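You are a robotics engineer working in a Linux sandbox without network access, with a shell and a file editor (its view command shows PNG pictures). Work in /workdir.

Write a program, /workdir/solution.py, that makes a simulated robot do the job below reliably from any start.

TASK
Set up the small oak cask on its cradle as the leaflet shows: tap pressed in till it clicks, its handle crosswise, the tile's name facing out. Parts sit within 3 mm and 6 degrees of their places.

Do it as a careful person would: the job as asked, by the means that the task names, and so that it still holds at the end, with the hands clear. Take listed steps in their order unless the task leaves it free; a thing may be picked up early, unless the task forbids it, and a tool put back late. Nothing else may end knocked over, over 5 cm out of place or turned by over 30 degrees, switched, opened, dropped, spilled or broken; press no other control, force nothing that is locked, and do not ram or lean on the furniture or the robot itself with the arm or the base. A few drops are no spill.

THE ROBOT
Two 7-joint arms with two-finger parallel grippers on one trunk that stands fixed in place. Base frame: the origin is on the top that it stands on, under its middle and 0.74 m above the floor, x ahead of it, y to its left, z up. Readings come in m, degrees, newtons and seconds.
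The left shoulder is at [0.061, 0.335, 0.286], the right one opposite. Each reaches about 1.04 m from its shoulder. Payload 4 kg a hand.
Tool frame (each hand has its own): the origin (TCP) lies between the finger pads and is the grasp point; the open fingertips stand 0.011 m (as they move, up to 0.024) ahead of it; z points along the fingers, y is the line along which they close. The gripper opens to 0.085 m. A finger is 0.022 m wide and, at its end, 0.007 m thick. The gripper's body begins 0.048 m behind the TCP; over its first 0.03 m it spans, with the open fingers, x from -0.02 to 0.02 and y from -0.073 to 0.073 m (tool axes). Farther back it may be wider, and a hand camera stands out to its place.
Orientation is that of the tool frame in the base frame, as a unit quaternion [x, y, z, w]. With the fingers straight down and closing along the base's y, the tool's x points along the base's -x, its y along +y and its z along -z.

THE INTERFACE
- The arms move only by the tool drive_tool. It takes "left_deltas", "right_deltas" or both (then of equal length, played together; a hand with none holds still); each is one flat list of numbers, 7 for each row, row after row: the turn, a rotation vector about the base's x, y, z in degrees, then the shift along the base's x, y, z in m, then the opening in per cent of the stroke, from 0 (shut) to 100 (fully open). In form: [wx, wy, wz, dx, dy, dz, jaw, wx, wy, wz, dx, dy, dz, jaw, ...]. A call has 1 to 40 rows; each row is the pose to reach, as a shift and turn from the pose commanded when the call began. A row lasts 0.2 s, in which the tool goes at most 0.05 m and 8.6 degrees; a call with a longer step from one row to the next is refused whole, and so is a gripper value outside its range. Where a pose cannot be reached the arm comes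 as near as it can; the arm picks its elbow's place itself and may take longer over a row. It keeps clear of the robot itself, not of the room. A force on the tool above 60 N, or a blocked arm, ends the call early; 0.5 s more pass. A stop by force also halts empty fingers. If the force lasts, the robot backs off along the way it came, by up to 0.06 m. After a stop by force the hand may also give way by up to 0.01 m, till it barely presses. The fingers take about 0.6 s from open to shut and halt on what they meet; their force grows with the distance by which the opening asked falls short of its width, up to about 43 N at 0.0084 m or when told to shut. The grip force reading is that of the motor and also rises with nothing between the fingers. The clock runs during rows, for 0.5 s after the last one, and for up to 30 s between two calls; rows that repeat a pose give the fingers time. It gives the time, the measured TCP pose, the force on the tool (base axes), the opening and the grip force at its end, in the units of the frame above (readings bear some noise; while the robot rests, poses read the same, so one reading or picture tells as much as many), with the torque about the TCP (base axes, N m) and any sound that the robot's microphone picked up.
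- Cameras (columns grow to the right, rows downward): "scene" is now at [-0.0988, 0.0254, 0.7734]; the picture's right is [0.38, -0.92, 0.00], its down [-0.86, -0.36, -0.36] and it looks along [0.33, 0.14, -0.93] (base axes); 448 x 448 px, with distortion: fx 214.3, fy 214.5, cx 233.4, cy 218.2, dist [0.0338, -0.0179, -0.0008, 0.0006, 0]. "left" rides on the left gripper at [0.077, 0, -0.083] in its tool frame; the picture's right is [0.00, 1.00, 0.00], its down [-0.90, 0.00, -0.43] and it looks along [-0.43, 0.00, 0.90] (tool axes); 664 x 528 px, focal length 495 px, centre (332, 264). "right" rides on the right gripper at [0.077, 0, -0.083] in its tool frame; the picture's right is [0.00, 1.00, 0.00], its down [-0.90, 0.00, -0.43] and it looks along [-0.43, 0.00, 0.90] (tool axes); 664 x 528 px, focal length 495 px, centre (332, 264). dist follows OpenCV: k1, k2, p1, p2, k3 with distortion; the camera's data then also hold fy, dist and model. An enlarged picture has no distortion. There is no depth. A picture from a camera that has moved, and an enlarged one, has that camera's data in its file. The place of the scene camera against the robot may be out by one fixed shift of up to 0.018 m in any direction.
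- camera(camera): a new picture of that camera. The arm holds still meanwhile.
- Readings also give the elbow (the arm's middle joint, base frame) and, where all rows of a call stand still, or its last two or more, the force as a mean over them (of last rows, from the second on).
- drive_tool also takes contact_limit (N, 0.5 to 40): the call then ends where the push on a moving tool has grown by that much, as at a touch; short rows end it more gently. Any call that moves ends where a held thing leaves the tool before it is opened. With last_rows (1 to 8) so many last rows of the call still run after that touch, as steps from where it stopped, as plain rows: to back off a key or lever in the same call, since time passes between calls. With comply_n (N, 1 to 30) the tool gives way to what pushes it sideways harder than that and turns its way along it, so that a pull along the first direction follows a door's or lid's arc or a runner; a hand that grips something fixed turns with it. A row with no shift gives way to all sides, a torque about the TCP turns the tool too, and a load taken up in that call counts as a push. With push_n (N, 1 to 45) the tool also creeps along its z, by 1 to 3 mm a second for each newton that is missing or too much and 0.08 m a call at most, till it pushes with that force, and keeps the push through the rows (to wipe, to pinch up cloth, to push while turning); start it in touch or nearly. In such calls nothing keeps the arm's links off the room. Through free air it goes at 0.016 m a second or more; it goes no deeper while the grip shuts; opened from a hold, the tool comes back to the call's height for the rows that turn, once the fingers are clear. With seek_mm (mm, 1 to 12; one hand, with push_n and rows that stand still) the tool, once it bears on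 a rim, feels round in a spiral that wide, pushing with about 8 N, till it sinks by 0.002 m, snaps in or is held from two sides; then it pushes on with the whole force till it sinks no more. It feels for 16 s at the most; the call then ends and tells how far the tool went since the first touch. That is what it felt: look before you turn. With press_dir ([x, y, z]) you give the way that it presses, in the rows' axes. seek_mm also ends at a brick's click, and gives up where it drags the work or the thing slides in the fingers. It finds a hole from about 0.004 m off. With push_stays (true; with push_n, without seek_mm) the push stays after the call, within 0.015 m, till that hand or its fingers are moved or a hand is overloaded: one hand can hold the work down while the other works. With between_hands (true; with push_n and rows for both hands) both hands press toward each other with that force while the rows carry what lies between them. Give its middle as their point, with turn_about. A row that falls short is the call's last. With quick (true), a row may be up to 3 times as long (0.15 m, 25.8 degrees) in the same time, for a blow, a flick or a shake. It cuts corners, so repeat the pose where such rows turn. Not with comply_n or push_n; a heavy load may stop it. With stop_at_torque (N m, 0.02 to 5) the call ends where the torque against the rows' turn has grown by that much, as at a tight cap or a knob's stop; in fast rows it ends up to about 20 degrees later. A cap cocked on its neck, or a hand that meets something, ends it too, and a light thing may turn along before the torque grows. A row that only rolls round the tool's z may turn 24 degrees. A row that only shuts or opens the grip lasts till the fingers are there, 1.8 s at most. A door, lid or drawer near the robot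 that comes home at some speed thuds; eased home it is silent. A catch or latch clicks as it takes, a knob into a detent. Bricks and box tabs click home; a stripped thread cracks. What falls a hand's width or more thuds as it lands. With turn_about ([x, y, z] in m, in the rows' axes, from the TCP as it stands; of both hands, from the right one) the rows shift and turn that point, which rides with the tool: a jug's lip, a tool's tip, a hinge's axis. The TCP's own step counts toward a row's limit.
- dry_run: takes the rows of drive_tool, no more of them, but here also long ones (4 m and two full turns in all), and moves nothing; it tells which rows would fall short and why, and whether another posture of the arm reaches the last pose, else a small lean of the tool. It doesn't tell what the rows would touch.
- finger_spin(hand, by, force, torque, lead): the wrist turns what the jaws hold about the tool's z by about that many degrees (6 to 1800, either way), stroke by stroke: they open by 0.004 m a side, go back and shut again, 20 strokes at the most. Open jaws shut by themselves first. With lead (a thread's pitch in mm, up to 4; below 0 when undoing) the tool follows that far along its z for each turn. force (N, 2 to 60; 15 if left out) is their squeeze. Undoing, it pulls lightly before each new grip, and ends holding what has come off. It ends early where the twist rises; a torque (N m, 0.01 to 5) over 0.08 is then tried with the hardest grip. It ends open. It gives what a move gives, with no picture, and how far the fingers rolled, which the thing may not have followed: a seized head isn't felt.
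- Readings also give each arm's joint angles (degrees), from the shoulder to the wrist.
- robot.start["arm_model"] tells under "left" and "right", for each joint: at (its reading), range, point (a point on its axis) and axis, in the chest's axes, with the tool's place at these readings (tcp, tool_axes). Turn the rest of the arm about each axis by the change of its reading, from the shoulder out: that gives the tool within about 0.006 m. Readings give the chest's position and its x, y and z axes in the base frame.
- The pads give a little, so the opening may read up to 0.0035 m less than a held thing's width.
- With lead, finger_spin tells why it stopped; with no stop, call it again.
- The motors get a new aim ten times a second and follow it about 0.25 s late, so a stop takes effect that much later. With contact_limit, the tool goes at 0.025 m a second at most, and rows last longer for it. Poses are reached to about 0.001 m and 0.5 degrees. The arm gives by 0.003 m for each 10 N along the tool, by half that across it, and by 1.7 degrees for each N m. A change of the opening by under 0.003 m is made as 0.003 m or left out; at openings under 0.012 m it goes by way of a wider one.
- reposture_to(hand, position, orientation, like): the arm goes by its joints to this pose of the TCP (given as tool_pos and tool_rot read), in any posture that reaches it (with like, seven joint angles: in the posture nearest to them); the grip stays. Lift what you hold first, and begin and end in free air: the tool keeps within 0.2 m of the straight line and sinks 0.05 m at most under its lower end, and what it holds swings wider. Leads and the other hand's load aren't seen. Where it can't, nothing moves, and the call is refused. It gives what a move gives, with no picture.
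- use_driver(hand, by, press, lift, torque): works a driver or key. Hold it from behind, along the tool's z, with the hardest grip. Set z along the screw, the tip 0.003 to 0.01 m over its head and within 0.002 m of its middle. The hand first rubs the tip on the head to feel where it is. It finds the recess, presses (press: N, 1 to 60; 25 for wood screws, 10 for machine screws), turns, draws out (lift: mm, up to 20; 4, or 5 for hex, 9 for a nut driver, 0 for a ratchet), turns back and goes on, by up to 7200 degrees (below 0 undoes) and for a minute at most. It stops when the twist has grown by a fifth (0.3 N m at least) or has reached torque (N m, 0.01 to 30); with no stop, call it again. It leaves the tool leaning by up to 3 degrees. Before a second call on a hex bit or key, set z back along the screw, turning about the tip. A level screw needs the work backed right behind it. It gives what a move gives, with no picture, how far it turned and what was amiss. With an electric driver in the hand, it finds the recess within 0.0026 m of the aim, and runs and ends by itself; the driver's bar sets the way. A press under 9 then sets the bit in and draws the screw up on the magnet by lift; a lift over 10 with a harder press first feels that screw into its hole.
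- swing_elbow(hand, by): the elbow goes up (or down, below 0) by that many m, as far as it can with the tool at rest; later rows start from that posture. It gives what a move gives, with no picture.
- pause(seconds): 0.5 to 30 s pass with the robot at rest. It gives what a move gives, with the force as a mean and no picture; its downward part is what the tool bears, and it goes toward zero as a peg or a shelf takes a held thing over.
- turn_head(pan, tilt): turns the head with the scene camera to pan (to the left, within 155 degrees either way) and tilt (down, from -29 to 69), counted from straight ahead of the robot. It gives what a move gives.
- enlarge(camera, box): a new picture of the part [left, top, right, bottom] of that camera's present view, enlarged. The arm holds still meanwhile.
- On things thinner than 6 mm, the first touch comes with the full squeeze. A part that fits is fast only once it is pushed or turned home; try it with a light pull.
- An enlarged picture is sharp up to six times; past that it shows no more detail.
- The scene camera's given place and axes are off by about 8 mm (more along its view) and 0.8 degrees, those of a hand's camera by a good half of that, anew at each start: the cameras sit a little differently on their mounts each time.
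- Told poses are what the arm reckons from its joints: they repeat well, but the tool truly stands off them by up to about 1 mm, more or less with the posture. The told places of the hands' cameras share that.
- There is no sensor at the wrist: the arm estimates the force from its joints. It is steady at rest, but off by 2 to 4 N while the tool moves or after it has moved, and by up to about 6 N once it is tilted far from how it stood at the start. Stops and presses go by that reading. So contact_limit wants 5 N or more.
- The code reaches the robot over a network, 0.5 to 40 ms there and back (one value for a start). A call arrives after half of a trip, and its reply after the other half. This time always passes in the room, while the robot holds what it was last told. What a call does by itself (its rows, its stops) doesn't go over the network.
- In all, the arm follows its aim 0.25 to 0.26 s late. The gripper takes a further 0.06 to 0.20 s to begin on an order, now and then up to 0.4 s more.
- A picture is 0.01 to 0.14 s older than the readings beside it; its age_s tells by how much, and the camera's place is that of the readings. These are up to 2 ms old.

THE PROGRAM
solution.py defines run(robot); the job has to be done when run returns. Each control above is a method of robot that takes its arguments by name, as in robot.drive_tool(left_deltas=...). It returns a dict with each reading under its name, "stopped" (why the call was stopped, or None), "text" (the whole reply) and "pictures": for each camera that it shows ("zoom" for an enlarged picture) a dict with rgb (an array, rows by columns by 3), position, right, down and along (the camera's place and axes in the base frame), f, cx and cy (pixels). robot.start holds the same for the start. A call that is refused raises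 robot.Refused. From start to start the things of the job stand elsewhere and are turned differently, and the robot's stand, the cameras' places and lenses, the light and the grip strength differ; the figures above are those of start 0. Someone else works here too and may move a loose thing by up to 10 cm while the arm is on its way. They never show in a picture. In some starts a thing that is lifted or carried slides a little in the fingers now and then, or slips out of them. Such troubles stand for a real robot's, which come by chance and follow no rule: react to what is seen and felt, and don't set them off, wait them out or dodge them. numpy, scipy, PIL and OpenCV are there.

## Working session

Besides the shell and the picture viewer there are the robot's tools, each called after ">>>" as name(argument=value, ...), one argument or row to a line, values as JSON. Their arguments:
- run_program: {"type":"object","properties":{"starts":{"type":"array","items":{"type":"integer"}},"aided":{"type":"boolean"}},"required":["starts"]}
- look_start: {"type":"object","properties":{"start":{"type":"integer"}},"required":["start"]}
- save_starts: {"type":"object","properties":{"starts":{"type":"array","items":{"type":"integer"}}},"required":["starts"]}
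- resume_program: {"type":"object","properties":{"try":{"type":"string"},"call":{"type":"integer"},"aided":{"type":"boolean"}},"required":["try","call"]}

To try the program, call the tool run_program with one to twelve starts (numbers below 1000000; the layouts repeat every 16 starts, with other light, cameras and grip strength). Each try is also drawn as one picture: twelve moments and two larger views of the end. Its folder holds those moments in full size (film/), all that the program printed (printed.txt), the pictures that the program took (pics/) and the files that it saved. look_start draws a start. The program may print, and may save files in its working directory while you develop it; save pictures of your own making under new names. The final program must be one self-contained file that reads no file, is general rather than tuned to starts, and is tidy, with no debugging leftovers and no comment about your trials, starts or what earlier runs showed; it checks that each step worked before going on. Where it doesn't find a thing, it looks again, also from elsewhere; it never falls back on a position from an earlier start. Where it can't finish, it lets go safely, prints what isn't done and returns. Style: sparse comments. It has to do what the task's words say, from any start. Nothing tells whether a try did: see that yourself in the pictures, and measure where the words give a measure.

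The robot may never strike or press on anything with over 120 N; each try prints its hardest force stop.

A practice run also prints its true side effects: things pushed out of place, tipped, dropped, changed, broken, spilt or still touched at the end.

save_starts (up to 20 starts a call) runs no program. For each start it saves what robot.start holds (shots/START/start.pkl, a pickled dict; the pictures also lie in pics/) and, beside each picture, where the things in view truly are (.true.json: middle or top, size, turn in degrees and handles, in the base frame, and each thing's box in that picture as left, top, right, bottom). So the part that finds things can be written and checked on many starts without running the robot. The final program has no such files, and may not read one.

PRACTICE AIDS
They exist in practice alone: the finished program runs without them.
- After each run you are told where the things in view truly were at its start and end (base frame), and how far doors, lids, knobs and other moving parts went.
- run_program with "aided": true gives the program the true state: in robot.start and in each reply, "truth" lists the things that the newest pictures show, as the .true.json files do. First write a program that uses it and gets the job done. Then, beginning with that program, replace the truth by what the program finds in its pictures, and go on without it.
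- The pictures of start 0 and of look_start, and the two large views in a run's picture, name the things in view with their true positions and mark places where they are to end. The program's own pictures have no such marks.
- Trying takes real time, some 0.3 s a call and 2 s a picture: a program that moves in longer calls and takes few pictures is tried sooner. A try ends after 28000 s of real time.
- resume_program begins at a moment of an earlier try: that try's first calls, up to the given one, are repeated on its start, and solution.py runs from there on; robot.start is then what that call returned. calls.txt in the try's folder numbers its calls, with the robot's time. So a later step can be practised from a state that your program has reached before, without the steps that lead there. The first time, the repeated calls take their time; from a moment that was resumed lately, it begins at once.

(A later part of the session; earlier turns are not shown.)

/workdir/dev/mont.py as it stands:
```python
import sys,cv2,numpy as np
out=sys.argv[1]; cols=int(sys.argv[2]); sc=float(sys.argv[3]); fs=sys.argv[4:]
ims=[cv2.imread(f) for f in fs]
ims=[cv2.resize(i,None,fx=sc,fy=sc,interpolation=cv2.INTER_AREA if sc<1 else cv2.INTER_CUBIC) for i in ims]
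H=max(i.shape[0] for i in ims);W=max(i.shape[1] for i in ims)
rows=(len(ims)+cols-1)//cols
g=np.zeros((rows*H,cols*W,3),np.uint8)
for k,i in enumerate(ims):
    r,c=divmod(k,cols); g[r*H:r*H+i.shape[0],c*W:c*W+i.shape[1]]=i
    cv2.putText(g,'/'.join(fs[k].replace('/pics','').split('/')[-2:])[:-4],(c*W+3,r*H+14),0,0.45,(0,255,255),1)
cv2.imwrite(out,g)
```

```bash
cd /workdir && cat src/20_parts.py src/35_find.py src/40_arm.py src/45_hand.py
```

```text
# ---------------------------------------------------------------- the parts, as the leaflet draws them

def cradle_shape():
    """Origin: the bench under the seated cask's middle; x to the slot, y to the ring."""
    s = Shape(5)
    s.box((-60.5, 101.5), (-94, 159.8), (0, 10.8))
    s.box((78.1, 97.9), (-35.8, 35.8), (10.8, 24), edges='hs')
    s.box((-5.3, 5.3), (-36, 36), (10.8, 40.5), edges='h')
    saddle = shift(0, 0, 0.1185) @ ALONG_Y
    s.lathe([(60, -60), (60, 60)], at=saddle, hollow=True)
    for near, far in ((36, 50), (-50, -36)):
        s.box((-56, 56), (near, far), (10.8, 83), edges='s')
        for side in (1, -1):
            s.path((48 * side, near, 83), (56 * side, near, 83), (56 * side, far, 83), (48 * side, far, 83))
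        for y in (near, far):
            s.arc(saddle, 60, y, 128, 232)
    s.spacing = 3
    s.box((83.2, 92.8), (-29, 29), (10.8, 24.01), hollow=True, edges='h')
    for radius in (24.4, 28.2):
        s.arc(shift(0, 0.1163, 0), radius, 15.5)
    return s.finish()


def belly(y):
    return 62 - 10.1 * (y / 80) ** 2


def cask_shape():
    """Origin: its middle; y to the tap hole, z to the bung hole."""
    s = Shape(5)
    s.lathe([(belly(y), y) for y in np.linspace(-80, 80, 11)], (0, 10), ALONG_Y)
    for y in (22, 32, 62, 75, -22, -32, -62, -75):
        s.arc(ALONG_Y, belly(y) + 0.3, y)
    s.lathe([(44.8, 65.7), (44.8, 80), (44.8, 120)], (0, 1), ALONG_Y, True)
    s.lathe([(44.8, -120), (44.8, -80), (44.8, -65.7)], (1, 2), ALONG_Y, True)
    s.spacing = 1.5
    s.arc(np.eye(4), 11, 61.6)
    s.arc(shift(0, 0, -0.0265) @ ALONG_Y, 7.4, 65.7)
    return s.finish()


def holder_shape(length):
    s = Shape(5)
    s.box((-length / 2, length / 2), (-35, 35), (0, 24))
    return s.finish()


def tile_shape():
    """Origin: the middle of its foot; the name faces -y."""
    s = Shape(2)
    s.prism([(0, -26.8), (1.8, -28.1), (40, -28.1), (40, 28.1), (1.8, 28.1), (0, 26.8)], -4.05, 4.05, ALONG_Y)
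    return s.finish()


def cup_shape():
    s = Shape(3)
    s.lathe([(21.4, 0), (23.8, 3.2), (23.9, 6.9), (28, 30)], (0, 1, 2, 3))
    s.lathe([(19.5, 5.5), (24.4, 30.01)], (0, 1), hollow=True)
    return s.finish()


def tap_shape():
    """Origin: the middle of its block; x to the tip, z to the handle's hole."""
    s = Shape(2)
    s.box((-12, 12.5), (-11.8, 11.8), (-12, 11.4))
    s.lathe([(10.2, 12.5), (9.1, 42.3), (10.9, 46.7), (10.9, 50.8), (7.3, 50.81), (7.3, 64.7), (5.6, 68.9)], (3, 6), ALONG_X)
    s.lathe([(5, -28), (5, -12)], (0,))
    s.spacing = 1.2
    s.lathe([(5.4, -6.3), (5.4, 10.5), (5.9, 11.41)], (0, 2), hollow=True)
    return s.finish()


def handle_shape():
    """Origin: its foot; the bar runs along y."""
    s = Shape(2)
    half = [(8, 22), (19, 30), (19, 40), (15, 44)]
    s.prism(half + [(-y, z) for y, z in half[::-1]], -5, 5, ALONG_X)
    s.lathe([(3.7, 0), (5.2, 3.1), (5.2, 22)], (0,))
    return s.finish()


def bung_shape():
    s = Shape(2)
    s.lathe([(8.5, 0), (10.6, 4.3), (10.6, 16), (13.6, 23.3), (13.6, 34)], (0, 3, 4))
    s.spacing = 1.2
    s.arc(np.eye(4), 4.4, 34)
    return s.finish()


def peg_shape():
    s = Shape(1.2)
    s.lathe([(1.95, 0), (3.2, 3.3), (3.2, 18.5), (6.35, 24), (6.35, 36), (4, 39)], (0, 5))
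    return s.finish()


def fingertip(width):
    """How far the fingertips stand ahead of the TCP at this opening (both in m)."""
    def rise(w):
        return np.sqrt(0.057 ** 2 - (w / 2 - 0.005) ** 2)

    return 0.0111 + 0.0116 * (rise(width) - rise(0.085)) / (rise(0) - rise(0.085))


def fingers(width):
    s = Shape(1.5)
    tip = fingertip(width) / MM
    for side in (1, -1):
        pad, seam, back = side * (width / MM / 2 + np.array([0.05, 1.55, 6.65]))
        s.path((11, seam, tip - 4.7), (11, seam, tip - 37.5), (11, back, tip - 37.5), (11, back, tip - 4.7))
        s.path((9.55, pad, tip - 1.4), (9.55, back, tip - 1.4))
        if width > 0.03:
            s.path((6.3, pad, tip), (-6.3, pad, tip))
            s.path((-11, pad, tip - 4.7), (-11, pad, tip - 30))
        s.box((-11, 11), sorted((pad, back)), (tip - 37.5, tip - 3), edges='')
        s.box((-8, 8), sorted((pad, back)), (tip - 37.5, tip), edges='')
        s.box((-7, 7), sorted((pad + 3 * side, pad + 16 * side)), (tip - 70, tip - 13), edges='')
    s.low, s.high = np.array([-0.012, -0.065, -0.06]), np.array([0.012, 0.065, 0.026])
    return s


# ---------------------------------------------------------------- finding things

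HELD = (0.6, 0.3, 1.2, 1, 1.2, 1)


def grid(*axes):
    return np.stack(np.meshgrid(*axes, indexing='ij'), -1).reshape(-1, len(axes))


def seat_camera(view):
    """Finds the camera's place on its mount from the fingers in the picture."""
    steps = np.arange(-14, 14.1, 0.8) * MM
    shifts = grid(steps, steps, steps)
    view.mount.T = shift(-shifts[view.rate(view.fingers, shifts, 60).argmax()])
    fit([(view, view.fingers)], [view.mount], reaches=(4, 3, 2))


def lock_on(view, body, others):
    """Fits one body from where it is expected, else from the best start nearby; gives its agreement."""
    def settle(T, reaches):
        body.T = T
        fit([(view, body)], [body], others, reaches)
        return agreement(view, body, others), body.T

    expected = body.T
    best = settle(expected, (8, 5, 3))
    if best[0] < 0.8:
        body.T = expected
        steps = np.arange(-0.012, 0.012, 0.003 * max(view.seen(body)[2, 3], 0.1))
        shifts = grid(steps, steps, [0])
        score, T = settle(expected @ shift(shifts[view.rate(body, shifts).argmax()] @ view.seen(body)[:3, :3]), (5, 3, 3))
        if score > best[0] + 0.12:
            best = score, T
    body.T = best[1]
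    return best[0]


def follow_slide(view, body, others):
    """Fits a held part, which may have slid between the pads, most likely straight down; gives its agreement."""
    expected, down = body.T, -view.tool[2, :3]

    def doubt(shifts, degrees):
        sunk = np.maximum(shifts @ down, 0)
        return 20 * np.linalg.norm(shifts - np.multiply.outer(sunk, down), axis=-1) + 3 * sunk + degrees / 70

    def settle(T):
        body.expect(view.hand, T, HELD)
        fit([(view, body)], [body], others, (4, 3, 2))
        moved, score = body.T @ inv(expected), agreement(view, body, others)
        return score - doubt(moved[:3, 3], apart(moved, np.eye(4))[1]), score, body.T

    shifts, guesses = grid(np.arange(-15, 15, 0.6), [0], np.arange(-5, 22, 0.6)) * MM, []
    for tilt in range(-16, 17, 2):
        body.T = turn(EY, tilt) @ expected
        rating = view.rate(body, shifts @ CAMERA[:3, :3]) - doubt(shifts, abs(tilt)) / 2
        guesses.append((rating.max(), shift(shifts[rating.argmax()]) @ body.T))
    starts = [expected, *(T for _, T in sorted(guesses, key=itemgetter(0))[-5:])]
    _, score, T = max(map(settle, starts), key=itemgetter(0))
    body.expect(view.hand, T, HELD)
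    return score


def follow_sag(view, body, others):
    """Fits a part that hangs from the other hand, and may have swung down about its own x; gives its agreement."""
    expected, results = body.T, []
    for degrees in range(0, -20, -6):
        body.T = body.prior = turn(expected[:3, 0], degrees) @ expected
        results.append((lock_on(view, body, others), body.T))
        if results[-1][0] > 0.75:
            break
    score, body.T = max(results, key=itemgetter(0))
    body.prior = body.T
    return score


def search(view, part, rests, centre, radius, others=()):
    """Looks for a part in one of its rest poses within radius of centre; gives its agreement and pose."""
    steps = np.arange(-radius, radius, 0.005 * view.camera[2, 3] + 0.0005)
    spots = grid(centre[0] + steps, centre[1] + steps, [0])
    middle = (part.shape.low + part.shape.high) / 2
    uv = view.project(spots + carry(rests[0], middle) * EZ)
    tinted = cv2.blur(((view.warmth > part.warmth[0]) & (view.warmth < part.warmth[1])).astype(np.float32), (15, 15))
    spots = spots[view.inside(uv) & (view.sample(tinted, uv) > 0.2)]
    trial, guesses = Body(part.shape, np.eye(4)), []
    cells = np.floor((spots[:, :2] - centre[:2]) / 0.2 + 0.5)
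    for cell in np.unique(cells, axis=0):
        near = spots[(cells == cell).all(1)]
        mean = near.mean(0)
        for rest in rests:
            trial.T = shift(mean - carry(rest, middle) * [1, 1, 0]) @ rest
            rating = view.rate(trial, (near - mean) @ view.camera[:3, :3], 60)
            guesses.append((rating.max(), shift(near[rating.argmax()] - mean) @ trial.T))
    results = []
    for _, T in sorted(guesses, key=itemgetter(0))[-8:]:
        trial.expect(None, T, (5, 5, 2, 1, 1, 5))
        fit([(view, trial)], [trial], others, (8, 5, 3))
        shown = len(view.outline(trial, others)[0]) / max(len(view.outline(trial, whole=True)[0]), 1)
        results.append((agreement(view, trial, others) * min(1, shown / 0.8), trial.T))
    return max(results, key=itemgetter(0), default=(0.0, None))


def printed(view, tile):
    """Whether the tile's -y face, which the view has to show, bears the name."""
    face = grid(np.arange(-20, 20, 0.5), [-4.05], np.arange(15, 33, 0.5)) * MM
    dark, light = np.percentile(view.sample(view.soft[..., 1], view.project(carry(tile.place, face))), (5, 80))
    return dark < 0.82 * light


def turned(rest, step, span=360, middle=0):
    return [turn(EZ, middle + yaw) @ rest for yaw in np.arange(-span / 2, span / 2, step)]


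# ---------------------------------------------------------------- arms

def hover(side, lean=0.0, at=(0, 0, 0)):
    """A downward tool pose with the camera toward azimuth side; lean tips the wrist toward the camera's side."""
    return shift(at) @ turn(EZ, side) @ turn(EY, lean) @ turn(EX, 180)


def gaze(target, distance, side, slant=0.0):
    """The tool pose whose camera looks at target from azimuth side, slant degrees off the vertical."""
    T = hover(side, slant - 25.5)
    camera = T @ CAMERA
    return shift(target - distance * camera[:3, 2] - camera[:3, 3]) @ T


def back(T, distance):
    return T @ shift(0, 0, -distance)


def above(T, height):
    return shift(0, 0, height) @ T


def euler(order, angles):
    return Rotation.from_euler(order, angles).as_matrix()


class Arm:
    """An arm's joint angles in closed form, good to a few degrees."""
    SWIVELS = np.radians(np.arange(-90, 91, 10))

    def __init__(self, start, name):
        model = start['arm_model'][name]
        points = np.array(model['point']) @ start['chest axes'] + start['chest position']
        self.shoulder = np.r_[points[0, :2], points[1, 2]]
        self.upper, self.fore = np.linalg.norm(points[[3, 5]] - points[[1, 3]], axis=1)
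        self.reach = np.linalg.norm(np.subtract(model['tcp'], model['point'][5]))
        self.low, self.high = np.array(model['range']).T
        self.inward = 0.18 if name == 'left' else 0.4
        up = np.sign(model['axis'][0][2])
        self.signs = np.array([up, 1, -up, 1, -up, 1, -up])

    def postures(self, T):
        """Joint angles for each swivel of the elbow and either wrist flip, and the degrees left to the nearest limit.

        An elbow that swings in toward the other arm counts as at a limit.
        """
        wrist = back(T, self.reach)[:3, 3] - self.shoulder
        span = np.clip(np.linalg.norm(wrist), 0.12, self.upper + self.fore - 1e-4)
        line = unit(wrist)
        along = (span ** 2 + self.upper ** 2 - self.fore ** 2) / (2 * span)
        up = unit(EZ - line * line[2])
        round_ = np.outer(np.cos(self.SWIVELS), up) + np.outer(np.sin(self.SWIVELS), np.cross(line, up))
        elbow = along * line + np.sqrt(self.upper ** 2 - along ** 2) * round_
        q = np.zeros((len(elbow), 7))
        q[:, 0], q[:, 1] = np.arctan2(elbow[:, 1], elbow[:, 0]), np.arccos(elbow[:, 2] / self.upper)
        behind = elbow[:, :2] @ wrist[:2] < 0
        q[behind, 0] += np.pi
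        q[behind, 1] *= -1
        fore = np.einsum('nji,nj->ni', euler('ZY', q[:, :2]), unit(span * line - elbow))
        q[:, 2], q[:, 3] = np.arctan2(fore[:, 1], fore[:, 0]), np.arccos(fore[:, 2])
        rest = (euler('ZY', q[:, :2]) @ euler('ZY', q[:, 2:4])).transpose(0, 2, 1) @ T[:3, :3] @ np.diag([-1, -1, 1])
        q[:, 4], q[:, 5] = np.arctan2(rest[:, 1, 2], rest[:, 0, 2]), np.arccos(np.clip(rest[:, 2, 2], -1, 1))
        q[:, 6] = np.arctan2(rest[:, 2, 1], -rest[:, 2, 0])
        flipped = q * [1, 1, 1, 1, 1, -1, 1] + np.pi * np.array([0, 0, 0, 0, 1, 0, 1])
        q = (np.degrees(np.vstack([q, flipped])) * self.signs + 180) % 360 - 180
        margin = np.minimum(q - self.low, self.high - q)
        margin[:, 3] = np.minimum(2 * margin[:, 3], q[:, 3] - 15)
        aside = self.inward + np.sign(self.shoulder[1]) * elbow[:, 1]
        return q, np.minimum(margin.min(1), np.tile(3 + 500 * aside, 2))

    def follow(self, path):
        """The best posture to begin a chain of poses with, and its worth: below -50 where it cannot be followed."""
        q, margin = map(np.array, zip(*(self.postures(T) for T in path)))
        torn = (np.abs(np.diff(q, axis=0)) > 170).any((0, 2))
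        least = margin.min(0) - 3
        worth = np.minimum(least, 15) - 100 * (torn | (least < 0))
        worth -= np.tile(np.abs(np.degrees(self.SWIVELS)), 2) / 4 + 0.02 * np.abs(q[0, :, 4])
        return q[0, worth.argmax()], worth.max()


def hull(width):
    """Points on a gripper's outside (tool frame), and how many times each one's distance from a thing counts."""
    def block(x, y, z):
        axes = [np.linspace(a, b, int(abs(b - a) / 11) + 2) for a, b in (x, y, z)]
        P = grid(*axes)
        return P[sum(np.isin(P[:, i], axes[i][[0, -1]]) for i in range(3)) > 0]

    def barrel(radius, z):
        a, h = grid(np.arange(24) * np.pi / 12, np.arange(*z, 15)).T
        return np.c_[radius * np.cos(a), radius * np.sin(a), h]

    half, tip = width / MM / 2, fingertip(width) / MM
    pads = np.vstack([block((-9, 9), (s * half, s * (half + 6.6)), (tip - 37, tip - 1.5)) for s in (1, -1)])
    contour = np.array([(half + 12, tip - 24), (half + 31, tip - 47), (61 + 0.28 * half, -60), (61 + 0.16 * half, -85)])
    y, z = (np.interp(np.linspace(0, 3, 13), range(4), values) for values in contour.T)
    links = [np.c_[x * np.where(z < tip - 40, 14, 8), s * y, z] for x in (-1, 0, 1) for s in (1, -1)]
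    body = np.vstack([*links, block((-20, 20), (-13 - half, 13 + half), (-78, tip - 52)),
                      block((-60, -30), (-20, 20), (-110, -70)), block((55, 95), (-22, 22), (-102, -60)),
                      block((30, 76), (-45, 45), (-170, -130)), barrel(40, (-150, -70)), barrel(48, (-370, -150))])
    return np.vstack([pads, body]) * MM, np.r_[np.full(len(pads), 3), np.ones(len(body))]


class Hand:
    """One arm with its gripper and camera."""
    CRUISE = 0.29

    def __init__(self, robot, name, readings, home):
        self.robot, self.name, self.readings, self.home = robot, name, readings, home
        self.arm = Arm(robot.start, name)
        self.mount = Body(None, np.eye(4), (4, 4, 4, 0.5, 0.5, 0.5))
        self.bias, self.tare, self.jaw = np.eye(4), np.zeros(3), 100
        readings[f'{name}_aim'] = self.read('tool_pos')

    def call(self, control, **arguments):
        reply = getattr(self.robot, control)(**arguments)
        self.readings.update(reply)
        self.readings['sounds'] += [line for line in reply['text'].splitlines() if line.startswith('heard')]
        for name in ('left', 'right'):
            rows = arguments.get(f'{name}_deltas')
            if reply['stopped'] or name == arguments.get('hand') or rows and 'out of reach' in reply['text']:
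                self.readings[f'{name}_aim'] = np.array(self.readings[f'{name}_tool_pos'])
            elif rows:
                self.readings[f'{name}_aim'] = self.readings[f'{name}_aim'] + rows[-4:-1]
        return reply

    def read(self, key):
        return np.array(self.readings[f'{self.name}_{key}'], float)

    @property
    def told(self):
        return pose(Rotation.from_quat(self.read('tool_rot')).as_matrix(), self.read('tool_pos'))

    @property
    def place(self):
        """The tool's told pose, corrected by the last picture."""
        return self.told @ self.bias

    @property
    def width(self):
        return float(self.read('grip_width'))

    @property
    def load(self):
        return self.read('ft_force') - self.tare

    def zero(self):
        self.tare = self.read('ft_force')

    def deltas(self, rows, begin):
        turns = [Rotation.from_matrix(T[:3, :3] @ begin[:3, :3].T).as_rotvec(degrees=True) for T in rows]
        return [float(v) for w, T in zip(turns, rows) for v in (*w, *(T[:3, 3] - begin[:3, 3]), self.jaw)]

    def drive(self, rows, begin, **how):
        return self.call('drive_tool', **{f'{self.name}_deltas': self.deltas(rows, begin)}, **how)

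    def reach(self, *way, step=0.035, swing=7.0, opening=None, **how):
        """Drives the tool straight from pose to pose; tells whether it got there."""
        if opening is not None:
            self.jaw = float(np.clip(opening / 0.085 * 100, 0, 100))
        lag = self.read('aim') - self.read('tool_pos')
        begin = shift(lag if np.linalg.norm(lag) > 0.002 else lag / 2) @ self.place
        rows = interpolate([begin, *way], step, swing)
        rows.append(rows[-1])
        for i in range(0, len(rows), 40):
            if self.drive(rows[i:i + 40], begin, **how)['stopped']:
                return False
            begin = rows[i:i + 40][-1]
        distance, degrees = apart(self.place, begin)
        return distance < 0.008 and degrees < 4

    def move(self, *way, **how):
        if not self.reach(*way, **how):
            raise Trouble(f'the {self.name} hand was stopped on its way')

    def open(self, opening):
        self.jaw = float(np.clip(opening / 0.085 * 100, 0, 100))
        self.drive([np.eye(4)] * 3, np.eye(4))

    def overhead(self, T):
        """T raised to cruising height, and moved in or out where the arm would be stretched or cramped there."""
        top = above(T, max(0, self.CRUISE - T[2, 3]))
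        wrist = back(top, self.arm.reach)[:3, 3] - self.arm.shoulder
        span = np.linalg.norm(wrist)
        return shift(1.2 * (np.clip(span, 0.25, 0.66) - span) * unit(wrist * [1, 1, 0])) @ top

    def reposture(self, *path):
        """Goes by the joints to the first pose of path; tells whether it stands in a posture that can follow the rest."""
        posture, _ = self.arm.follow(path)
        try:
            reply = self.call('reposture_to', hand=self.name, position=path[0][:3, 3].tolist(), like=posture.tolist(),
                              orientation=Rotation.from_matrix(path[0][:3, :3]).as_quat().tolist())
        except self.robot.Refused:
            return False
        if reply['stopped']:
            raise Trouble(f'the {self.name} hand was stopped on its way')
        return np.abs(self.read('joint angles') - posture)[3:].max() < 50

    def travel(self, path):
        """Goes over everything to the first pose of path, by a detour where there is no straight way."""
        over = self.overhead(path[0])
        if (climb := self.CRUISE - self.place[2, 3]) > 0.02:
            self.reach(above(self.place, 0.3 * climb), self.overhead(self.place))
        self.bias = np.eye(4)
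        for detour in ([], [self.home], [above(over, 0.08), *path], [above(self.home, 0.08)]):
            if detour:
                self.reposture(*detour)
            if self.reposture(over, *path):
                break
        else:
            self.move(over)
        if apart(self.place, path[0])[0] > 0.003:
            self.move(path[0])

    def look(self):
        return View(self.call('camera', camera=self.name)['pictures'][self.name], self)


def bear(loads):
    """Shifts the hands' aims together, so that each comes nearer to bearing its load (N, base axes)."""
    rows = {}
    for hand, load in loads.items():
        offset = np.clip((hand.load - load) * 0.5, -9, 9) * MM
        rows[f'{hand.name}_deltas'] = hand.deltas([shift(t * offset) for t in (0.3, 0.7, 1, 1)], np.eye(4))
    next(iter(loads)).call('drive_tool', **rows)
```

```bash
cd /workdir && cat dev/hook.py dev/lg.py dev/score.py dev/ed.py dev/t36.py dev/lib.py; ls runs/038_start147 | head -80
```

```text
import pickle
np.set_printoptions(precision=2,suppress=True,linewidth=200)
TRUTH={}
_call=Hand.call
_n=[0]
def vec(T):
    v=untwist(T); return np.r_[v[:3]*1e3,np.degrees(v[3:])]
_log=open('log.txt','w')
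_print=print
def log(*a):
    _print(*a,file=_log,flush=True)
def print(*a,**k):
    log('PRINT',*a); _print(*a)
def _logged(self,control,**a):
    try: r=_call(self,control,**a)
    except self.robot.Refused as e:
        log('REFUSED',control,self.name,e); raise
    for t in r.get('truth') or []: TRUTH[t['name']]=t
    _n[0]+=1
    if control in('camera','enlarge'):
        p=dict(next(iter(r['pictures'].values()))); p.update(hand=self.name,width=self.width,told=self.told,truth=dict(TRUTH),joints=self.read('joint angles'))
        p['rgb']=cv2.imencode('.png',p['rgb'])[1]
        pickle.dump(p,open(f'p{_n[0]:03d}.pkl','wb'))
    else:
        extra=[l for l in r['text'].split('\n') if not l.startswith(('time','left_','right_','chest','head pan','left joints','right joints','stopped'))]
        both=len([k for k in a if 'deltas' in k])>1
        log(f'  {_n[0]}',control[:5],self.name[0],np.round(self.told[:3,3]*1e3,1),*([np.round(np.array(r['right_tool_pos'])*1e3,1)] if both else []),'F',r['left_ft_force'],r['right_ft_force'],'w',round(self.width*1e3,1),'g',r.get(self.name+'_finger_force'),'J',np.round(self.read('joint angles')).astype(int),('STOP '+r['stopped'][:150]) if r['stopped'] else '',('UNLIKE '+str(np.round(a['like']))) if 'like' in a and np.abs(self.read('joint angles')-a['like'])[3:].max()>25 else '',' | '.join(extra)[:300])
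    return r
Hand.call=_logged
def _state(j):
    return {p.name:dict(T=p.T,prior=p.prior,sigma=p.sigma,parent=p.parent and p.parent.name) for p in j.parts}
_study=Bench.study
def _seen(self,v,*w):
    old={p:p.place for p in self.parts}; before=_state(self); bias=v.hand.bias
    s=_study(self,v,*w)
    log(f'{_n[0]} see',v.hand.name[0],'slack',vec(v.slack.T))
    for p,a in s.items():
        log(f'      {p.name} {a:.2f} moved',vec(inv(old[p])@p.place),('inhand '+str(vec(p.T)[:3])) if isinstance(p.parent,Hand) else ('seat '+str(vec(inv(p.prior)@p.T))) if p.parent else '')
    im=v.rgb[...,::-1].copy()
    for b in s:
        P,uv,n=v.outline(b,self.parts)
        if len(uv)==0: continue
        off,cl=v.edges_near(uv,n,3)
        for q,o,c in zip(uv,off,cl):
            cv2.circle(im,tuple(np.round(q*16).astype(int)),14,(0,255,0) if abs(o)<0.7 and c>0.1 else (0,255,255) if abs(o)<1.3 and c>.1 else (0,0,255),-1,cv2.LINE_AA,4)
    cv2.imwrite(f'v{_n[0]:03d}.jpg',im)
    pickle.dump(dict(mount=v.hand.mount.T,slack=v.slack.T,before=before,after=_state(self),wanted=[p.name for p in w],told={h.name:(h.told,h.bias) for h in (self.left,self.right)}),open(f's{_n[0]:03d}.pkl','wb'))
    return s
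Bench.study=_seen
def _wrap(name):
    f=getattr(Job,name)
    def g(self,*a,**k):
        what=a[0] if a else None
        tag=getattr(getattr(what,'part',what),'name','')
        log('==',name,tag,_n[0])
        if name in('fit_part','seat_cask','centre_cask','set_in','recover'): checkpoint(self,f'{_n[0]:03d}')
        try: r=f(self,*a,**k)
        except Trouble as e:
            log('!! TROUBLE in',name,e); raise
        if name=='plan':
            h=what.grip.hold; log('   plan: side',yaw_of(r[1]).round(),yaw_of(r[5]).round(),'lean',angle(h[:3,2],-EZ).round(),'roll',np.degrees(np.arcsin(h[2,1])).round())
        if name=='plan_cask': log('   slew',round(angle(r[0][:3,2],EY)))
        return r
    setattr(Job,name,g)
for _name in ('plan','plan_cask','take','set_in','press_home','fit_part','take_cask','seat_cask','hold_down','centre_cask','inspect','find_again','recover','read_tile','carry_cask','check_all','put_back','straighten'):
    if hasattr(Job,_name): _wrap(_name)

def checkpoint(j,tag):
    st=dict(n=_n[0],readings={k:v for k,v in j.readings.items() if k not in('pictures',)},parts=_state(j),held=j.held_down,
      extra={p.name:(f.source,f.clicks,f.force) for p,f in j.fittings.items()},fittings={p.name:(f.seat,f.grip and vars(f.grip)) for p,f in j.fittings.items()},
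      hands={h.name:dict(mount=h.mount.T,bias=h.bias,tare=h.tare,jaw=h.jaw) for h in (j.left,j.right)})
    pickle.dump(st,open(f'c{tag}.pkl','wb'))
def restore(robot,path=None):
    if path is None:
        import glob
        def near(f):
            r=pickle.load(open(f,'rb'))['readings']
            return sum(np.abs(np.subtract(r[k],robot.start[k])).sum() for k in ('left_joint angles','right_joint angles'))+abs(r['time']-robot.start['time'])/10
        path=min(sorted(glob.glob('/workdir/runs/0[2-9]*/c[0-9]*.pkl')),key=near); print('restoring',path[14:],round(near(path),1))
    st=pickle.load(open(path,'rb'))
    class R:
        def __getattr__(s,k): return getattr(robot,k)
    r=R(); r.start={**st['readings'],**robot.start}
    j=Job(r); _n[0]=st['n']; by={p.name:p for p in (*j.parts,j.left,j.right)}; j.held_down=st['held']
    for p in j.parts:
        d=st['parts'][p.name]
        for k in('T','prior','sigma'): setattr(p,k,d[k])
        p.parent=d['parent'] and by[d['parent']]
    for p,f in j.fittings.items():
        f.seat,g=st['fittings'][p.name]; f.grip=g and Grip(**g)
        if 'extra' in st: f.source,f.clicks,f.force=st['extra'][p.name]
    for h in (j.left,j.right):
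        d=st['hands'][h.name]; h.mount.T=d['mount']; h.bias=d['bias']; h.tare=d['tare']; h.jaw=d['jaw']
        if h.name+'_aim' in st['readings']: j.readings[h.name+'_aim']=st['readings'][h.name+'_aim']
    return j
import sys,re
run=sys.argv[1]; a=int(sys.argv[2]) if len(sys.argv)>2 else 0; b=int(sys.argv[3]) if len(sys.argv)>3 else 9999
flags=sys.argv[4] if len(sys.argv)>4 else ''
n=0
for l in open(f'runs/{run}/log.txt'):
    m=re.match(r'\s*(\d+) (drive|repos|see|pause)',l)
    if m: n=int(m.group(1))
    if not a<=n<=b: continue
    if 'J' not in flags: l=re.sub(r'J \[[^]]*\]','',l)
    if 'c' not in flags and re.match(r'\s+(cradle|t\w+ holder) ',l): continue
    l=re.sub(r'(?<=\d)\.(?=[ \]])','',l); l=re.sub(r'\[ +','[',l); l=re.sub(r' +',' ',l).replace(', ',' ')
    l=re.sub(r'(\d\.\d)\d(?=[ \]])',lambda m:m.group(0) if l[m.end():].startswith(' moved') else m.group(1),l)
    if 's' not in flags: l=re.sub(r' slack.*','',l)
    print(l.rstrip()[:200])
"""Paste-free scoring is not possible (truth is only in the tool's reply); this lists what the logs hold."""
import glob,sys,re
for f in sorted(glob.glob(f'runs/{sys.argv[1]}/log.txt')):
    L=open(f).read().split('\n'); out=[]; sec=''
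    n=[int(m.group(1)) for l in L if (m:=re.match(r'\s*(\d+) ',l))][-1]
    ys=[float(l.split('seat [')[1].split()[1]) for i,l in enumerate(L) if l.startswith('      cask') and 'seat' in l and any(x.startswith('== inspect') for x in L[max(0,i-9):i])]
    last={}
    for l in L:
        m=re.match(r'      (tile|cup|tap|handle|bung|vent peg) (\S+) moved.*seat \[(.*)\]',l)
        if m: v=[float(x) for x in m.group(3).split()]; last[m.group(1)]=f'{m.group(1)[:4]} {m.group(2)} {sum(x*x for x in v[:3])**.5:.1f}/{sum(x*x for x in v[3:])**.5:.1f}'
    print(f.split('/')[1],'calls',n,'y',ys,'|',', '.join(last.values()),'|',[l[6:70] for l in L if l.startswith('PRINT') and 'is set up' not in l],[l[:60] for l in L if 'STOP' in l or 'REFUSED' in l or 'out of reach' in l][:4])
def sub(path, old, new, count=1):
    s = open("/workdir/"+path).read()
    assert s.count(old) >= 1, (path, old)
    assert count != 1 or s.count(old) == 1, ('many', path, old)
    open("/workdir/"+path, 'w').write(s.replace(old, new))
exec(open('dev/lib.py').read())
import itertools
from multiprocessing import Pool
def one(a):
    run,ns=a; out=[run[-7:]]
    for sz in (0.05,1.0):
        T=None
        for n in ns:
            j,v,w=reload(run,n); c=j.cask
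            if T is not None: c.T=T
            c.sigma=c.sigma.copy(); c.sigma[2]=sz*MM
            s=j.study(v,c); T=c.T; out.append('%.2f'%s[c])
        out.append('z%.1f |'%(T[2,3]*1e3))
    return ' '.join(out)
jobs=[]
for run,g in itertools.groupby(shots(sys.argv[1]),key=lambda a:a[0]):
    ns=[n for _,n,s in g if s['wanted']==['cask'] and s['before']['cask']['parent'] is None][:3]
    if ns: jobs.append((run,ns))
print('\n'.join(Pool(4).map(one,jobs)))
import pickle,glob,json,os,sys,time
exec(''.join(open(f).read() for f in sorted(glob.glob('src/*.py'))))
np.set_printoptions(precision=2,suppress=True,linewidth=200)
NAMES=dict(cradle='cask cradle',cask='small oak cask',tap='wooden tap',handle='tap handle',bung='cask bung',peg='vent peg',tile='name tile',cup='drip cup',tap_holder='tap holder',tile_holder='tile holder')
def truthpose(name,t):
    x,y,z=t['centre']; yaw=t['yaw']
    if name=='cradle': return flat(x,y,yaw-90)@shift(-0.0203,-0.0325,0)
    if name=='cask': return flat(x,y,yaw-180,z)
    if name=='tap': return flat(x,y,yaw+90,0.0365)@shift(-0.0285,0,0)
    if name.endswith('holder'): return flat(x,y,yaw)
    return flat(x,y,yaw,t['foot_top_z'][0])
SH=dict(cradle=cradle_shape(),cask=cask_shape(),tap=tap_shape(),handle=handle_shape(),bung=bung_shape(),peg=peg_shape(),tile=tile_shape(),cup=cup_shape(),tap_holder=holder_shape(210),tile_holder=holder_shape(150))
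def load(run):
    out=[]
    for f in sorted(glob.glob(f'runs/{run}/p[0-9]*.pkl')):
        p=pickle.load(open(f,'rb'))
        if p['rgb'].ndim<3: p['rgb']=cv2.imdecode(p['rgb'],cv2.IMREAD_UNCHANGED)
        out.append(p)
    return out
def draw(view,bodies,sc=1):
    im=cv2.resize(view.rgb,None,fx=sc,fy=sc,interpolation=cv2.INTER_CUBIC)[...,::-1].copy()
    for b in bodies:
        P,uv,n=view.outline(b,[o for o in bodies])
        if len(uv)==0: continue
        off,cl=view.edges_near(uv,n,3)
        for q,o,c in zip(uv,off,cl):
            col=(0,255,0) if abs(o)<0.7 and c>0.1 else (0,255,255) if abs(o)<1.3 and c>.1 else (0,0,255)
            cv2.circle(im,tuple(np.round(((q+0.5)*sc-0.5)*16).astype(int)),16,col,-1,cv2.LINE_AA,4)
    return im
def sheet(ims,cols,out='dev/m.png'):
    H=max(i.shape[0] for i in ims);W=max(i.shape[1] for i in ims); rows=(len(ims)+cols-1)//cols
    g=np.zeros((rows*H,cols*W,3),np.uint8)
    for k,i in enumerate(ims):
        r,c=divmod(k,cols); g[r*H:r*H+i.shape[0],c*W:c*W+i.shape[1]]=i
    cv2.imwrite(out,g)
def vec(T):
    v=untwist(T); return np.r_[v[:3]*1e3,np.degrees(v[3:])]
def reload(run,n,state='before'):
    """Job, view and wanted parts as they were at picture n of a run."""
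    p=pickle.load(open(f'runs/{run}/p{n:03d}.pkl','rb')); s=pickle.load(open(f'runs/{run}/s{n:03d}.pkl','rb'))
    p['rgb']=cv2.imdecode(p['rgb'],cv2.IMREAD_UNCHANGED)
    class R: pass
    r=R(); r.start=pickle.load(open('shots/0/start.pkl','rb')); j=Job(r); by={q.name:q for q in (*j.parts,j.left,j.right)}
    for h in (j.left,j.right):
        T,h.bias=s['told'][h.name]
        j.readings[h.name+'_tool_pos']=T[:3,3]; j.readings[h.name+'_tool_rot']=Rotation.from_matrix(T[:3,:3]).as_quat()
    h=by[p['hand']]; j.readings[h.name+'_grip_width']=p['width']; h.mount.T=s['mount']
    for q in j.parts:
        if q.name not in s[state]: continue
        d=s[state][q.name]
        for k in('T','prior','sigma'): setattr(q,k,d[k])
        q.parent=d['parent'] and by[d['parent']]
    v=View(p,h)
    if state=='after': v.slack.T=s['slack']
    return j,v,[by[w] for w in s['wanted']]
def shots(pattern):
    for f in sorted(glob.glob(f'runs/{pattern}/s[0-9]*.pkl')):
        s=pickle.load(open(f,'rb'))
        if 'before' in s: yield f.split('/')[1],int(f[-7:-4]),s
c019.pkl
c028.pkl
c038.pkl
c047.pkl
c056.pkl
c077.pkl
c097.pkl
c144.pkl
c153.pkl
c172.pkl
c190.pkl
c198.pkl
c221.pkl
c231.pkl
c250.pkl
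calls.txt
film
film.png
log.txt
p002.pkl
p004.pkl
p007.pkl
p012.pkl
p014.pkl
p016.pkl
p019.pkl
p023.pkl
p026.pkl
p030.pkl
p032.pkl
p038.pkl
p042.pkl
p045.pkl
p049.pkl
p051.pkl
p056.pkl
p062.pkl
p064.pkl
p066.pkl
p070.pkl
p072.pkl
p077.pkl
p080.pkl
p083.pkl
p090.pkl
p099.pkl
p101.pkl
p105.pkl
p109.pkl
p113.pkl
p117.pkl
p121.pkl
p125.pkl
p131.pkl
p144.pkl
p148.pkl
p151.pkl
p155.pkl
p157.pkl
p163.pkl
p172.pkl
p179.pkl
p183.pkl
p190.pkl
p193.pkl
p196.pkl
p200.pkl
p202.pkl
p208.pkl
p221.pkl
p226.pkl
p229.pkl
p233.pkl
p235.pkl
p241.pkl
p250.pkl
p254.pkl
p255.pkl
pics
printed.txt
```

```bash
cd /workdir && python3 dev/lg.py 038_start147 84 135 cs; ls runs/038_start147/v*.jpg | tr '\n' ' '; python3 dev/mont.py dev/m.png 2 1 runs/038_start147/v083.jpg runs/038_start147/v090.jpg runs/038_start147/v099.jpg runs/038_start147/v101.jpg
```

```text
 84 drive l [200.2 445.3 50.4] F [0.7 0.8 1.4] [3.2 -1.3 0.5] w 24.1 g 47.4
 85 drive l [200.1 445.4 75.4] F [0.4 -0.7 -1.5] [3.3 -1.4 0.3] w 24.1 g 46.5
== hold_down 85
 86 drive r [341.8 44.4 162.1] F [0.5 -0.7 -1.3] [3.3 -1.4 0.4] w 63.6 g 0.1
 87 drive r [341.6 44.5 290 ] F [0.7 -0.9 -1.7] [2.6 -3.1 0.8] w 63.6 g 0.1
 88 repos r [335 123.1 290 ] F [0.6 -0.8 -1.5] [1.9 -2.3 0.8] w 63.6 g 0.0
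 89 drive r [335.1 123.5 245.5] F [0.6 -0.6 -1.6] [1.5 -2.2 0.0] w 63.6 g 0.1
90 see r slack [0.0 -0.1 0.1 -0.0 0.0 0.0]
 cradle 0.73 moved [0.8 1.1 -0 -0.0 -0.0 0.2]
 cask 0.90 moved [0.3 1.2 0.5 0.0 0.2 -0.1] seat [-0.1 -1.1 0.0 -0.4 0.1 -0.0]
 91 drive r [334.7 134.2 194.2] F [0.5 -0.8 -1.5] [0.9 0.4 0.7] w 63.6 g 0.0
 92 drive r [335.2 134 187.5] F [0.6 -0.8 -1.4] [2.4 -1.3 7.6] w 63.9 g 1.9
 93 drive r [335.7 134 187.2] F [0.5 -0.8 -1.5] [-1.3 -5.0 21.8] w 63.9 g 13.3
 94 drive r [335.1 134.6 185.6] F [0.5 -0.6 -1.5] [-0.1 -2.3 30.6] w 68.7 g 17.9
 95 drive r [334.6 134.5 185.1] F [0.6 -0.9 -1.6] [-2.8 -4.5 40.4] w 69.7 g 23.1
 96 drive r [334.8 131.3 183.9] F [0.6 -0.6 -1.6] [-1.6 -4.9 43.0] w 70.4 g 27.4
 97 drive r [334.5 130.8 184 ] F [0.6 -0.6 -1.5] [1.0 -1.6 42.8] w 70.7 g 27.5
== set_in tap 97
 98 drive l [335.9 342.2 104.5] F [0.6 0.8 0.4] [0.8 -2.0 42.7] w 24.1 g 46.4
99 see l slack [-0.0 -0.0 -0.0 0.0 -0.0 -0 ]
 cradle 0.74 moved [-1.1 -0.0 0 0 0 0.0]
 cask 0.53 moved [-0.9 -1.4 0 0.5 1.0 0.1] seat [0.0 -2.5 0.0 0.0 1.2 0.0]
 tap 0.75 moved [-0 0.4 -1.3 -0.1 -0.3 -0.0] inhand [0.7 -0.0 16.4]
 100 drive l [333.2 318.4 107.4] F [1.2 -0.8 0.8] [0.7 -2.5 43.1] w 24.1 g 47.2
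101 see l slack [-0.0 0.0 0.0 -0 -0.0 0 ]
 cradle 0.77 moved [-0.1 -0.2 0 0 0.0 -0.0]
 cask 0.41 moved [0.1 0.1 0.0 -0.0 -1.5 -0.1] seat [0.3 -2.2 0.0 0.0 -0.3 -0.1 ]
 tap 0.78 moved [-0.2 0.0 -0.1 -0.0 -0.0 -0.1] inhand [0.6 -0.0 16.5 ]
 102 drive l [334.6 313.1 107.4] F [1.0 0.6 -1.5] [0.9 -2.3 42.8] w 24.1 g 46.4
 103 drive l [334.9 311.9 107.9] F [-3.0 20.7 2.0] [1.1 -2.2 42.9] w 24.1 g 46.4
 104 drive l [334.3 318 107.4] F [0.5 -0.6 0.6] [0.9 -2.8 42.9] w 24.1 g 46.4
105 see l slack [0.0 0.0 0.1 -0 -0.0 0.0]
 cradle 0.68 moved [0.2 -0.5 0 0 0.0 0.0]
 cask 0.37 moved [0.2 -0.5 -0 0.0 -0.1 0.0] seat [0.3 -2.2 0.0 0.0 -0.5 -0.1 ]
 tap 0.75 moved [0.4 0.1 0.0 -0.0 0.0 0.0] inhand [0.7 -0.0 16.4]
 106 drive l [334.9 312.8 107.8] F [0.5 -0.3 -0.1] [1.0 -2.6 42.9] w 24.1 g 46.6
 107 drive l [335 311.8 108.1] F [-4.4 19.6 2.9] [1.3 -2.3 42.9] w 24.1 g 46.8
 108 drive l [334.7 317.7 107.7] F [0.1 -0.7 0.4] [1.0 -2.7 42.9] w 24.1 g 47.1
109 see l slack [0.0 0.0 0.0 0 -0.0 0.0]
 cradle 0.68 moved [0.1 -0.2 0 0 0.0 0.0]
 cask 0.39 moved [0.1 -0.0 -0.0 -0 0.0 -0.0] seat [0.2 -2.0 0.0 0.0 -0.4 -0.1]
 tap 0.79 moved [-0.0 -0.2 0.2 -0.0 -0.0 -0.0] inhand [0.6 -0.0 16.5]
 110 drive l [335.4 312.6 109.2] F [-1.0 0.6 0.7] [1.1 -2.6 43.0] w 24.1 g 46.7
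 111 drive l [335.6 311.6 110 ] F [-4.5 20.0 3.8] [1.3 -2.5 43.0] w 24.1 g 47.2
 112 drive l [335.3 317.8 107.7] F [0.7 -1.0 1.1] [0.8 -3.2 43.1] w 24.1 g 46.8
113 see l slack [0.0 0.0 0.1 0.0 -0.0 0.0]
 cradle 0.71 moved [0.1 -0.2 0 0 0.0 -0.0]
 cask 0.42 moved [0.2 -0.1 0.0 0.0 -0.2 -0.0] seat [0.3 -1.9 0.1 0.1 -0.7 -0.1]
 tap 0.82 moved [0.1 0.2 -0.2 0.1 0.3 -0.0] inhand [0.7 -0.1 16.5]
 114 drive l [335 313 106.1] F [1.0 0.6 0.8] [0.9 -3.0 43.2] w 24.1 g 46.8
 115 drive l [335.3 311.4 106.5] F [-4.2 18.4 2.9] [1.2 -1.9 43.1] w 24.1 g 46.5
 116 drive l [335.5 317.5 108 ] F [1.2 -1.4 -0.7] [0.8 -2.9 43.2] w 24.1 g 46.6
117 see l slack [0.0 0.0 0.6 -0.0 -0.0 0.0]
 cradle 0.79 moved [-0.0 -0.1 0 0.0 0.0 -0.0]
 cask 0.45 moved [-0.0 0.3 0.0 0.0 -0.4 -0.1] seat [0.3 -1.4 0.1 0.1 -1.2 -0.2]
 tap 0.80 moved [-0.5 -0.1 -0.6 -0.0 -0.0 0.0] inhand [0.6 -0.0 16.6]
 118 drive l [336.8 312.8 108.3] F [-0.1 -1.0 -0.5] [0.4 -3.1 43.8] w 24.1 g 47.0
 119 drive l [337 311.2 109 ] F [-4.2 18.4 1.1] [0.7 -2.9 43.2] w 24.1 g 46.7
 120 drive l [335.4 317.2 109.1] F [0.9 -1.7 0.4] [0.9 -3.0 43.2] w 24.1 g 46.6
121 see l slack [0.0 0.0 0.4 -0.0 -0.0 0.0]
 cradle 0.86 moved [0.1 -0.2 0 0 0.0 -0.0]
 cask 0.46 moved [0.1 -0.3 -0.0 -0.0 0.1 0 ] seat [0.2 -1.6 0.1 0.1 -1.1 -0.2]
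 tap 0.70 moved [0.0 0.1 0.3 -0.0 -0.4 0 ] inhand [0.6 -0.0 16.5]
 122 drive l [334.8 312.5 107.7] F [0.2 1.0 0.9] [0.9 -2.7 43.1] w 24.1 g 46.4
 123 drive l [334.1 310.7 108.7] F [-3.9 18.2 2.4] [1.2 -2.8 43.2] w 24.1 g 47.1
 124 drive l [335.5 316.6 108.2] F [-1.5 -2.2 1.3] [1.0 -3.3 43.2] w 24.1 g 46.6
125 see l slack [0.0 0.0 0.1 -0.0 -0.0 0.0]
 cradle 0.73 moved [0.1 -0.3 0 0 0.0 0.0]
 cask 0.48 moved [0.2 -0.3 -0.0 0.0 0.2 0.0] seat [0.2 -1.6 0.1 0.1 -0.8 -0.2]
 tap 0.73 moved [0.2 -0.1 0.2 -0.0 -0.0 -0.0] inhand [0.5 -0.0 16.5]
 126 drive l [335.8 312.2 111.8] F [0.2 0.3 -0.2] [1.1 -3.0 43.2] w 24.1 g 46.8
 127 drive l [335.9 303.1 111.4] F [0.0 0.6 -1.0] [0.9 -3.6 43.3] w 24.1 g 46.9
 128 drive l [336.3 294.4 110.5] F [-1.0 9.4 2.0] [1.3 -2.7 43.2] w 24.1 g 46.9
 129 drive l [335.9 291.1 110 ] F [0.1 0.3 1.0] [1.2 -3.0 43.1] w 37.7 g 0.1
 130 drive l [335 311 144.8] F [-1.2 -1.9 -2.1] [1.2 -2.9 42.9] w 37.7 g 0.1
131 see l slack [0 0.0 0.1 -0.0 -0.0 0 ]
 cradle 0.74 moved [-0.0 0.0 0 0 0 -0.0]
 cask 0.14 moved [-0.2 2.1 -0.0 -0.0 0.4 0.0] seat [0.0 0.4 0.0 0.0 -0.3 -0.0]
 tap 0.86 moved [0.1 -0.2 -1.3 -1.3 -0.4 -0.4 ] seat [-0.1 1.0 1.7 -0.9 -0.4 -0.4]
== hold_down 131
== press_home tap 131
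 132 drive l [335.7 337.8 132.7] F [0.7 -2.0 0.6] [1.4 -2.8 42.8] w 0.0 g 37.5
 133 drive l [335.6 323.4 106.1] F [-0.6 -1.6 1.3] [1.3 -2.6 42.8] w 0.0 g 37.6
 134 drive l [336.8 319.2 106.8] F [-0.9 6.3 2.1] [1.3 -2.6 42.8] w 0.0 g 36.5
 135 drive l [337 318.9 107.8] [335.5 129.4 183.9] F [-0.9 9.2 2.7] [0.2 -2.0 43.9] w 0.0 g 36.9
runs/038_start147/v019.jpg runs/038_start147/v023.jpg runs/038_start147/v026.jpg runs/038_start147/v030.jpg runs/038_start147/v032.jpg runs/038_start147/v038.jpg runs/038_start147/v042.jpg runs/038_start147/v045.jpg runs/038_start147/v049.jpg runs/038_start147/v051.jpg runs/038_start147/v056.jpg runs/038_start147/v062.jpg runs/038_start147/v064.jpg runs/038_start147/v066.jpg runs/038_start147/v070.jpg runs/038_start147/v072.jpg runs/038_start147/v077.jpg runs/038_start147/v080.jpg runs/038_start147/v083.jpg runs/038_start147/v090.jpg runs/038_start147/v099.jpg runs/038_start147/v101.jpg runs/038_start147/v105.jpg runs/038_start147/v109.jpg runs/038_start147/v113.jpg runs/038_start147/v117.jpg runs/038_start147/v121.jpg runs/038_start147/v125.jpg runs/038_start147/v131.jpg runs/038_start147/v144.jpg runs/038_start147/v148.jpg runs/038_start147/v151.jpg runs/038_start147/v155.jpg runs/038_start147/v157.jpg runs/038_start147/v163.jpg runs/038_start147/v172.jpg runs/038_start147/v179.jpg runs/038_start147/v183.jpg runs/038_start147/v190.jpg runs/038_start147/v193.jpg runs/038_start147/v196.jpg runs/038_start147/v200.jpg runs/038_start147/v202.jpg runs/038_start147/v208.jpg runs/038_start147/v221.jpg runs/038_start147/v226.jpg runs/038_start147/v229.jpg runs/038_start147/v233.jpg runs/038_start147/v235.jpg runs/038_start147/v241.jpg runs/038_start147/v250.jpg runs/038_start147/v254.jpg runs/038_start147/v255.jpg 
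```

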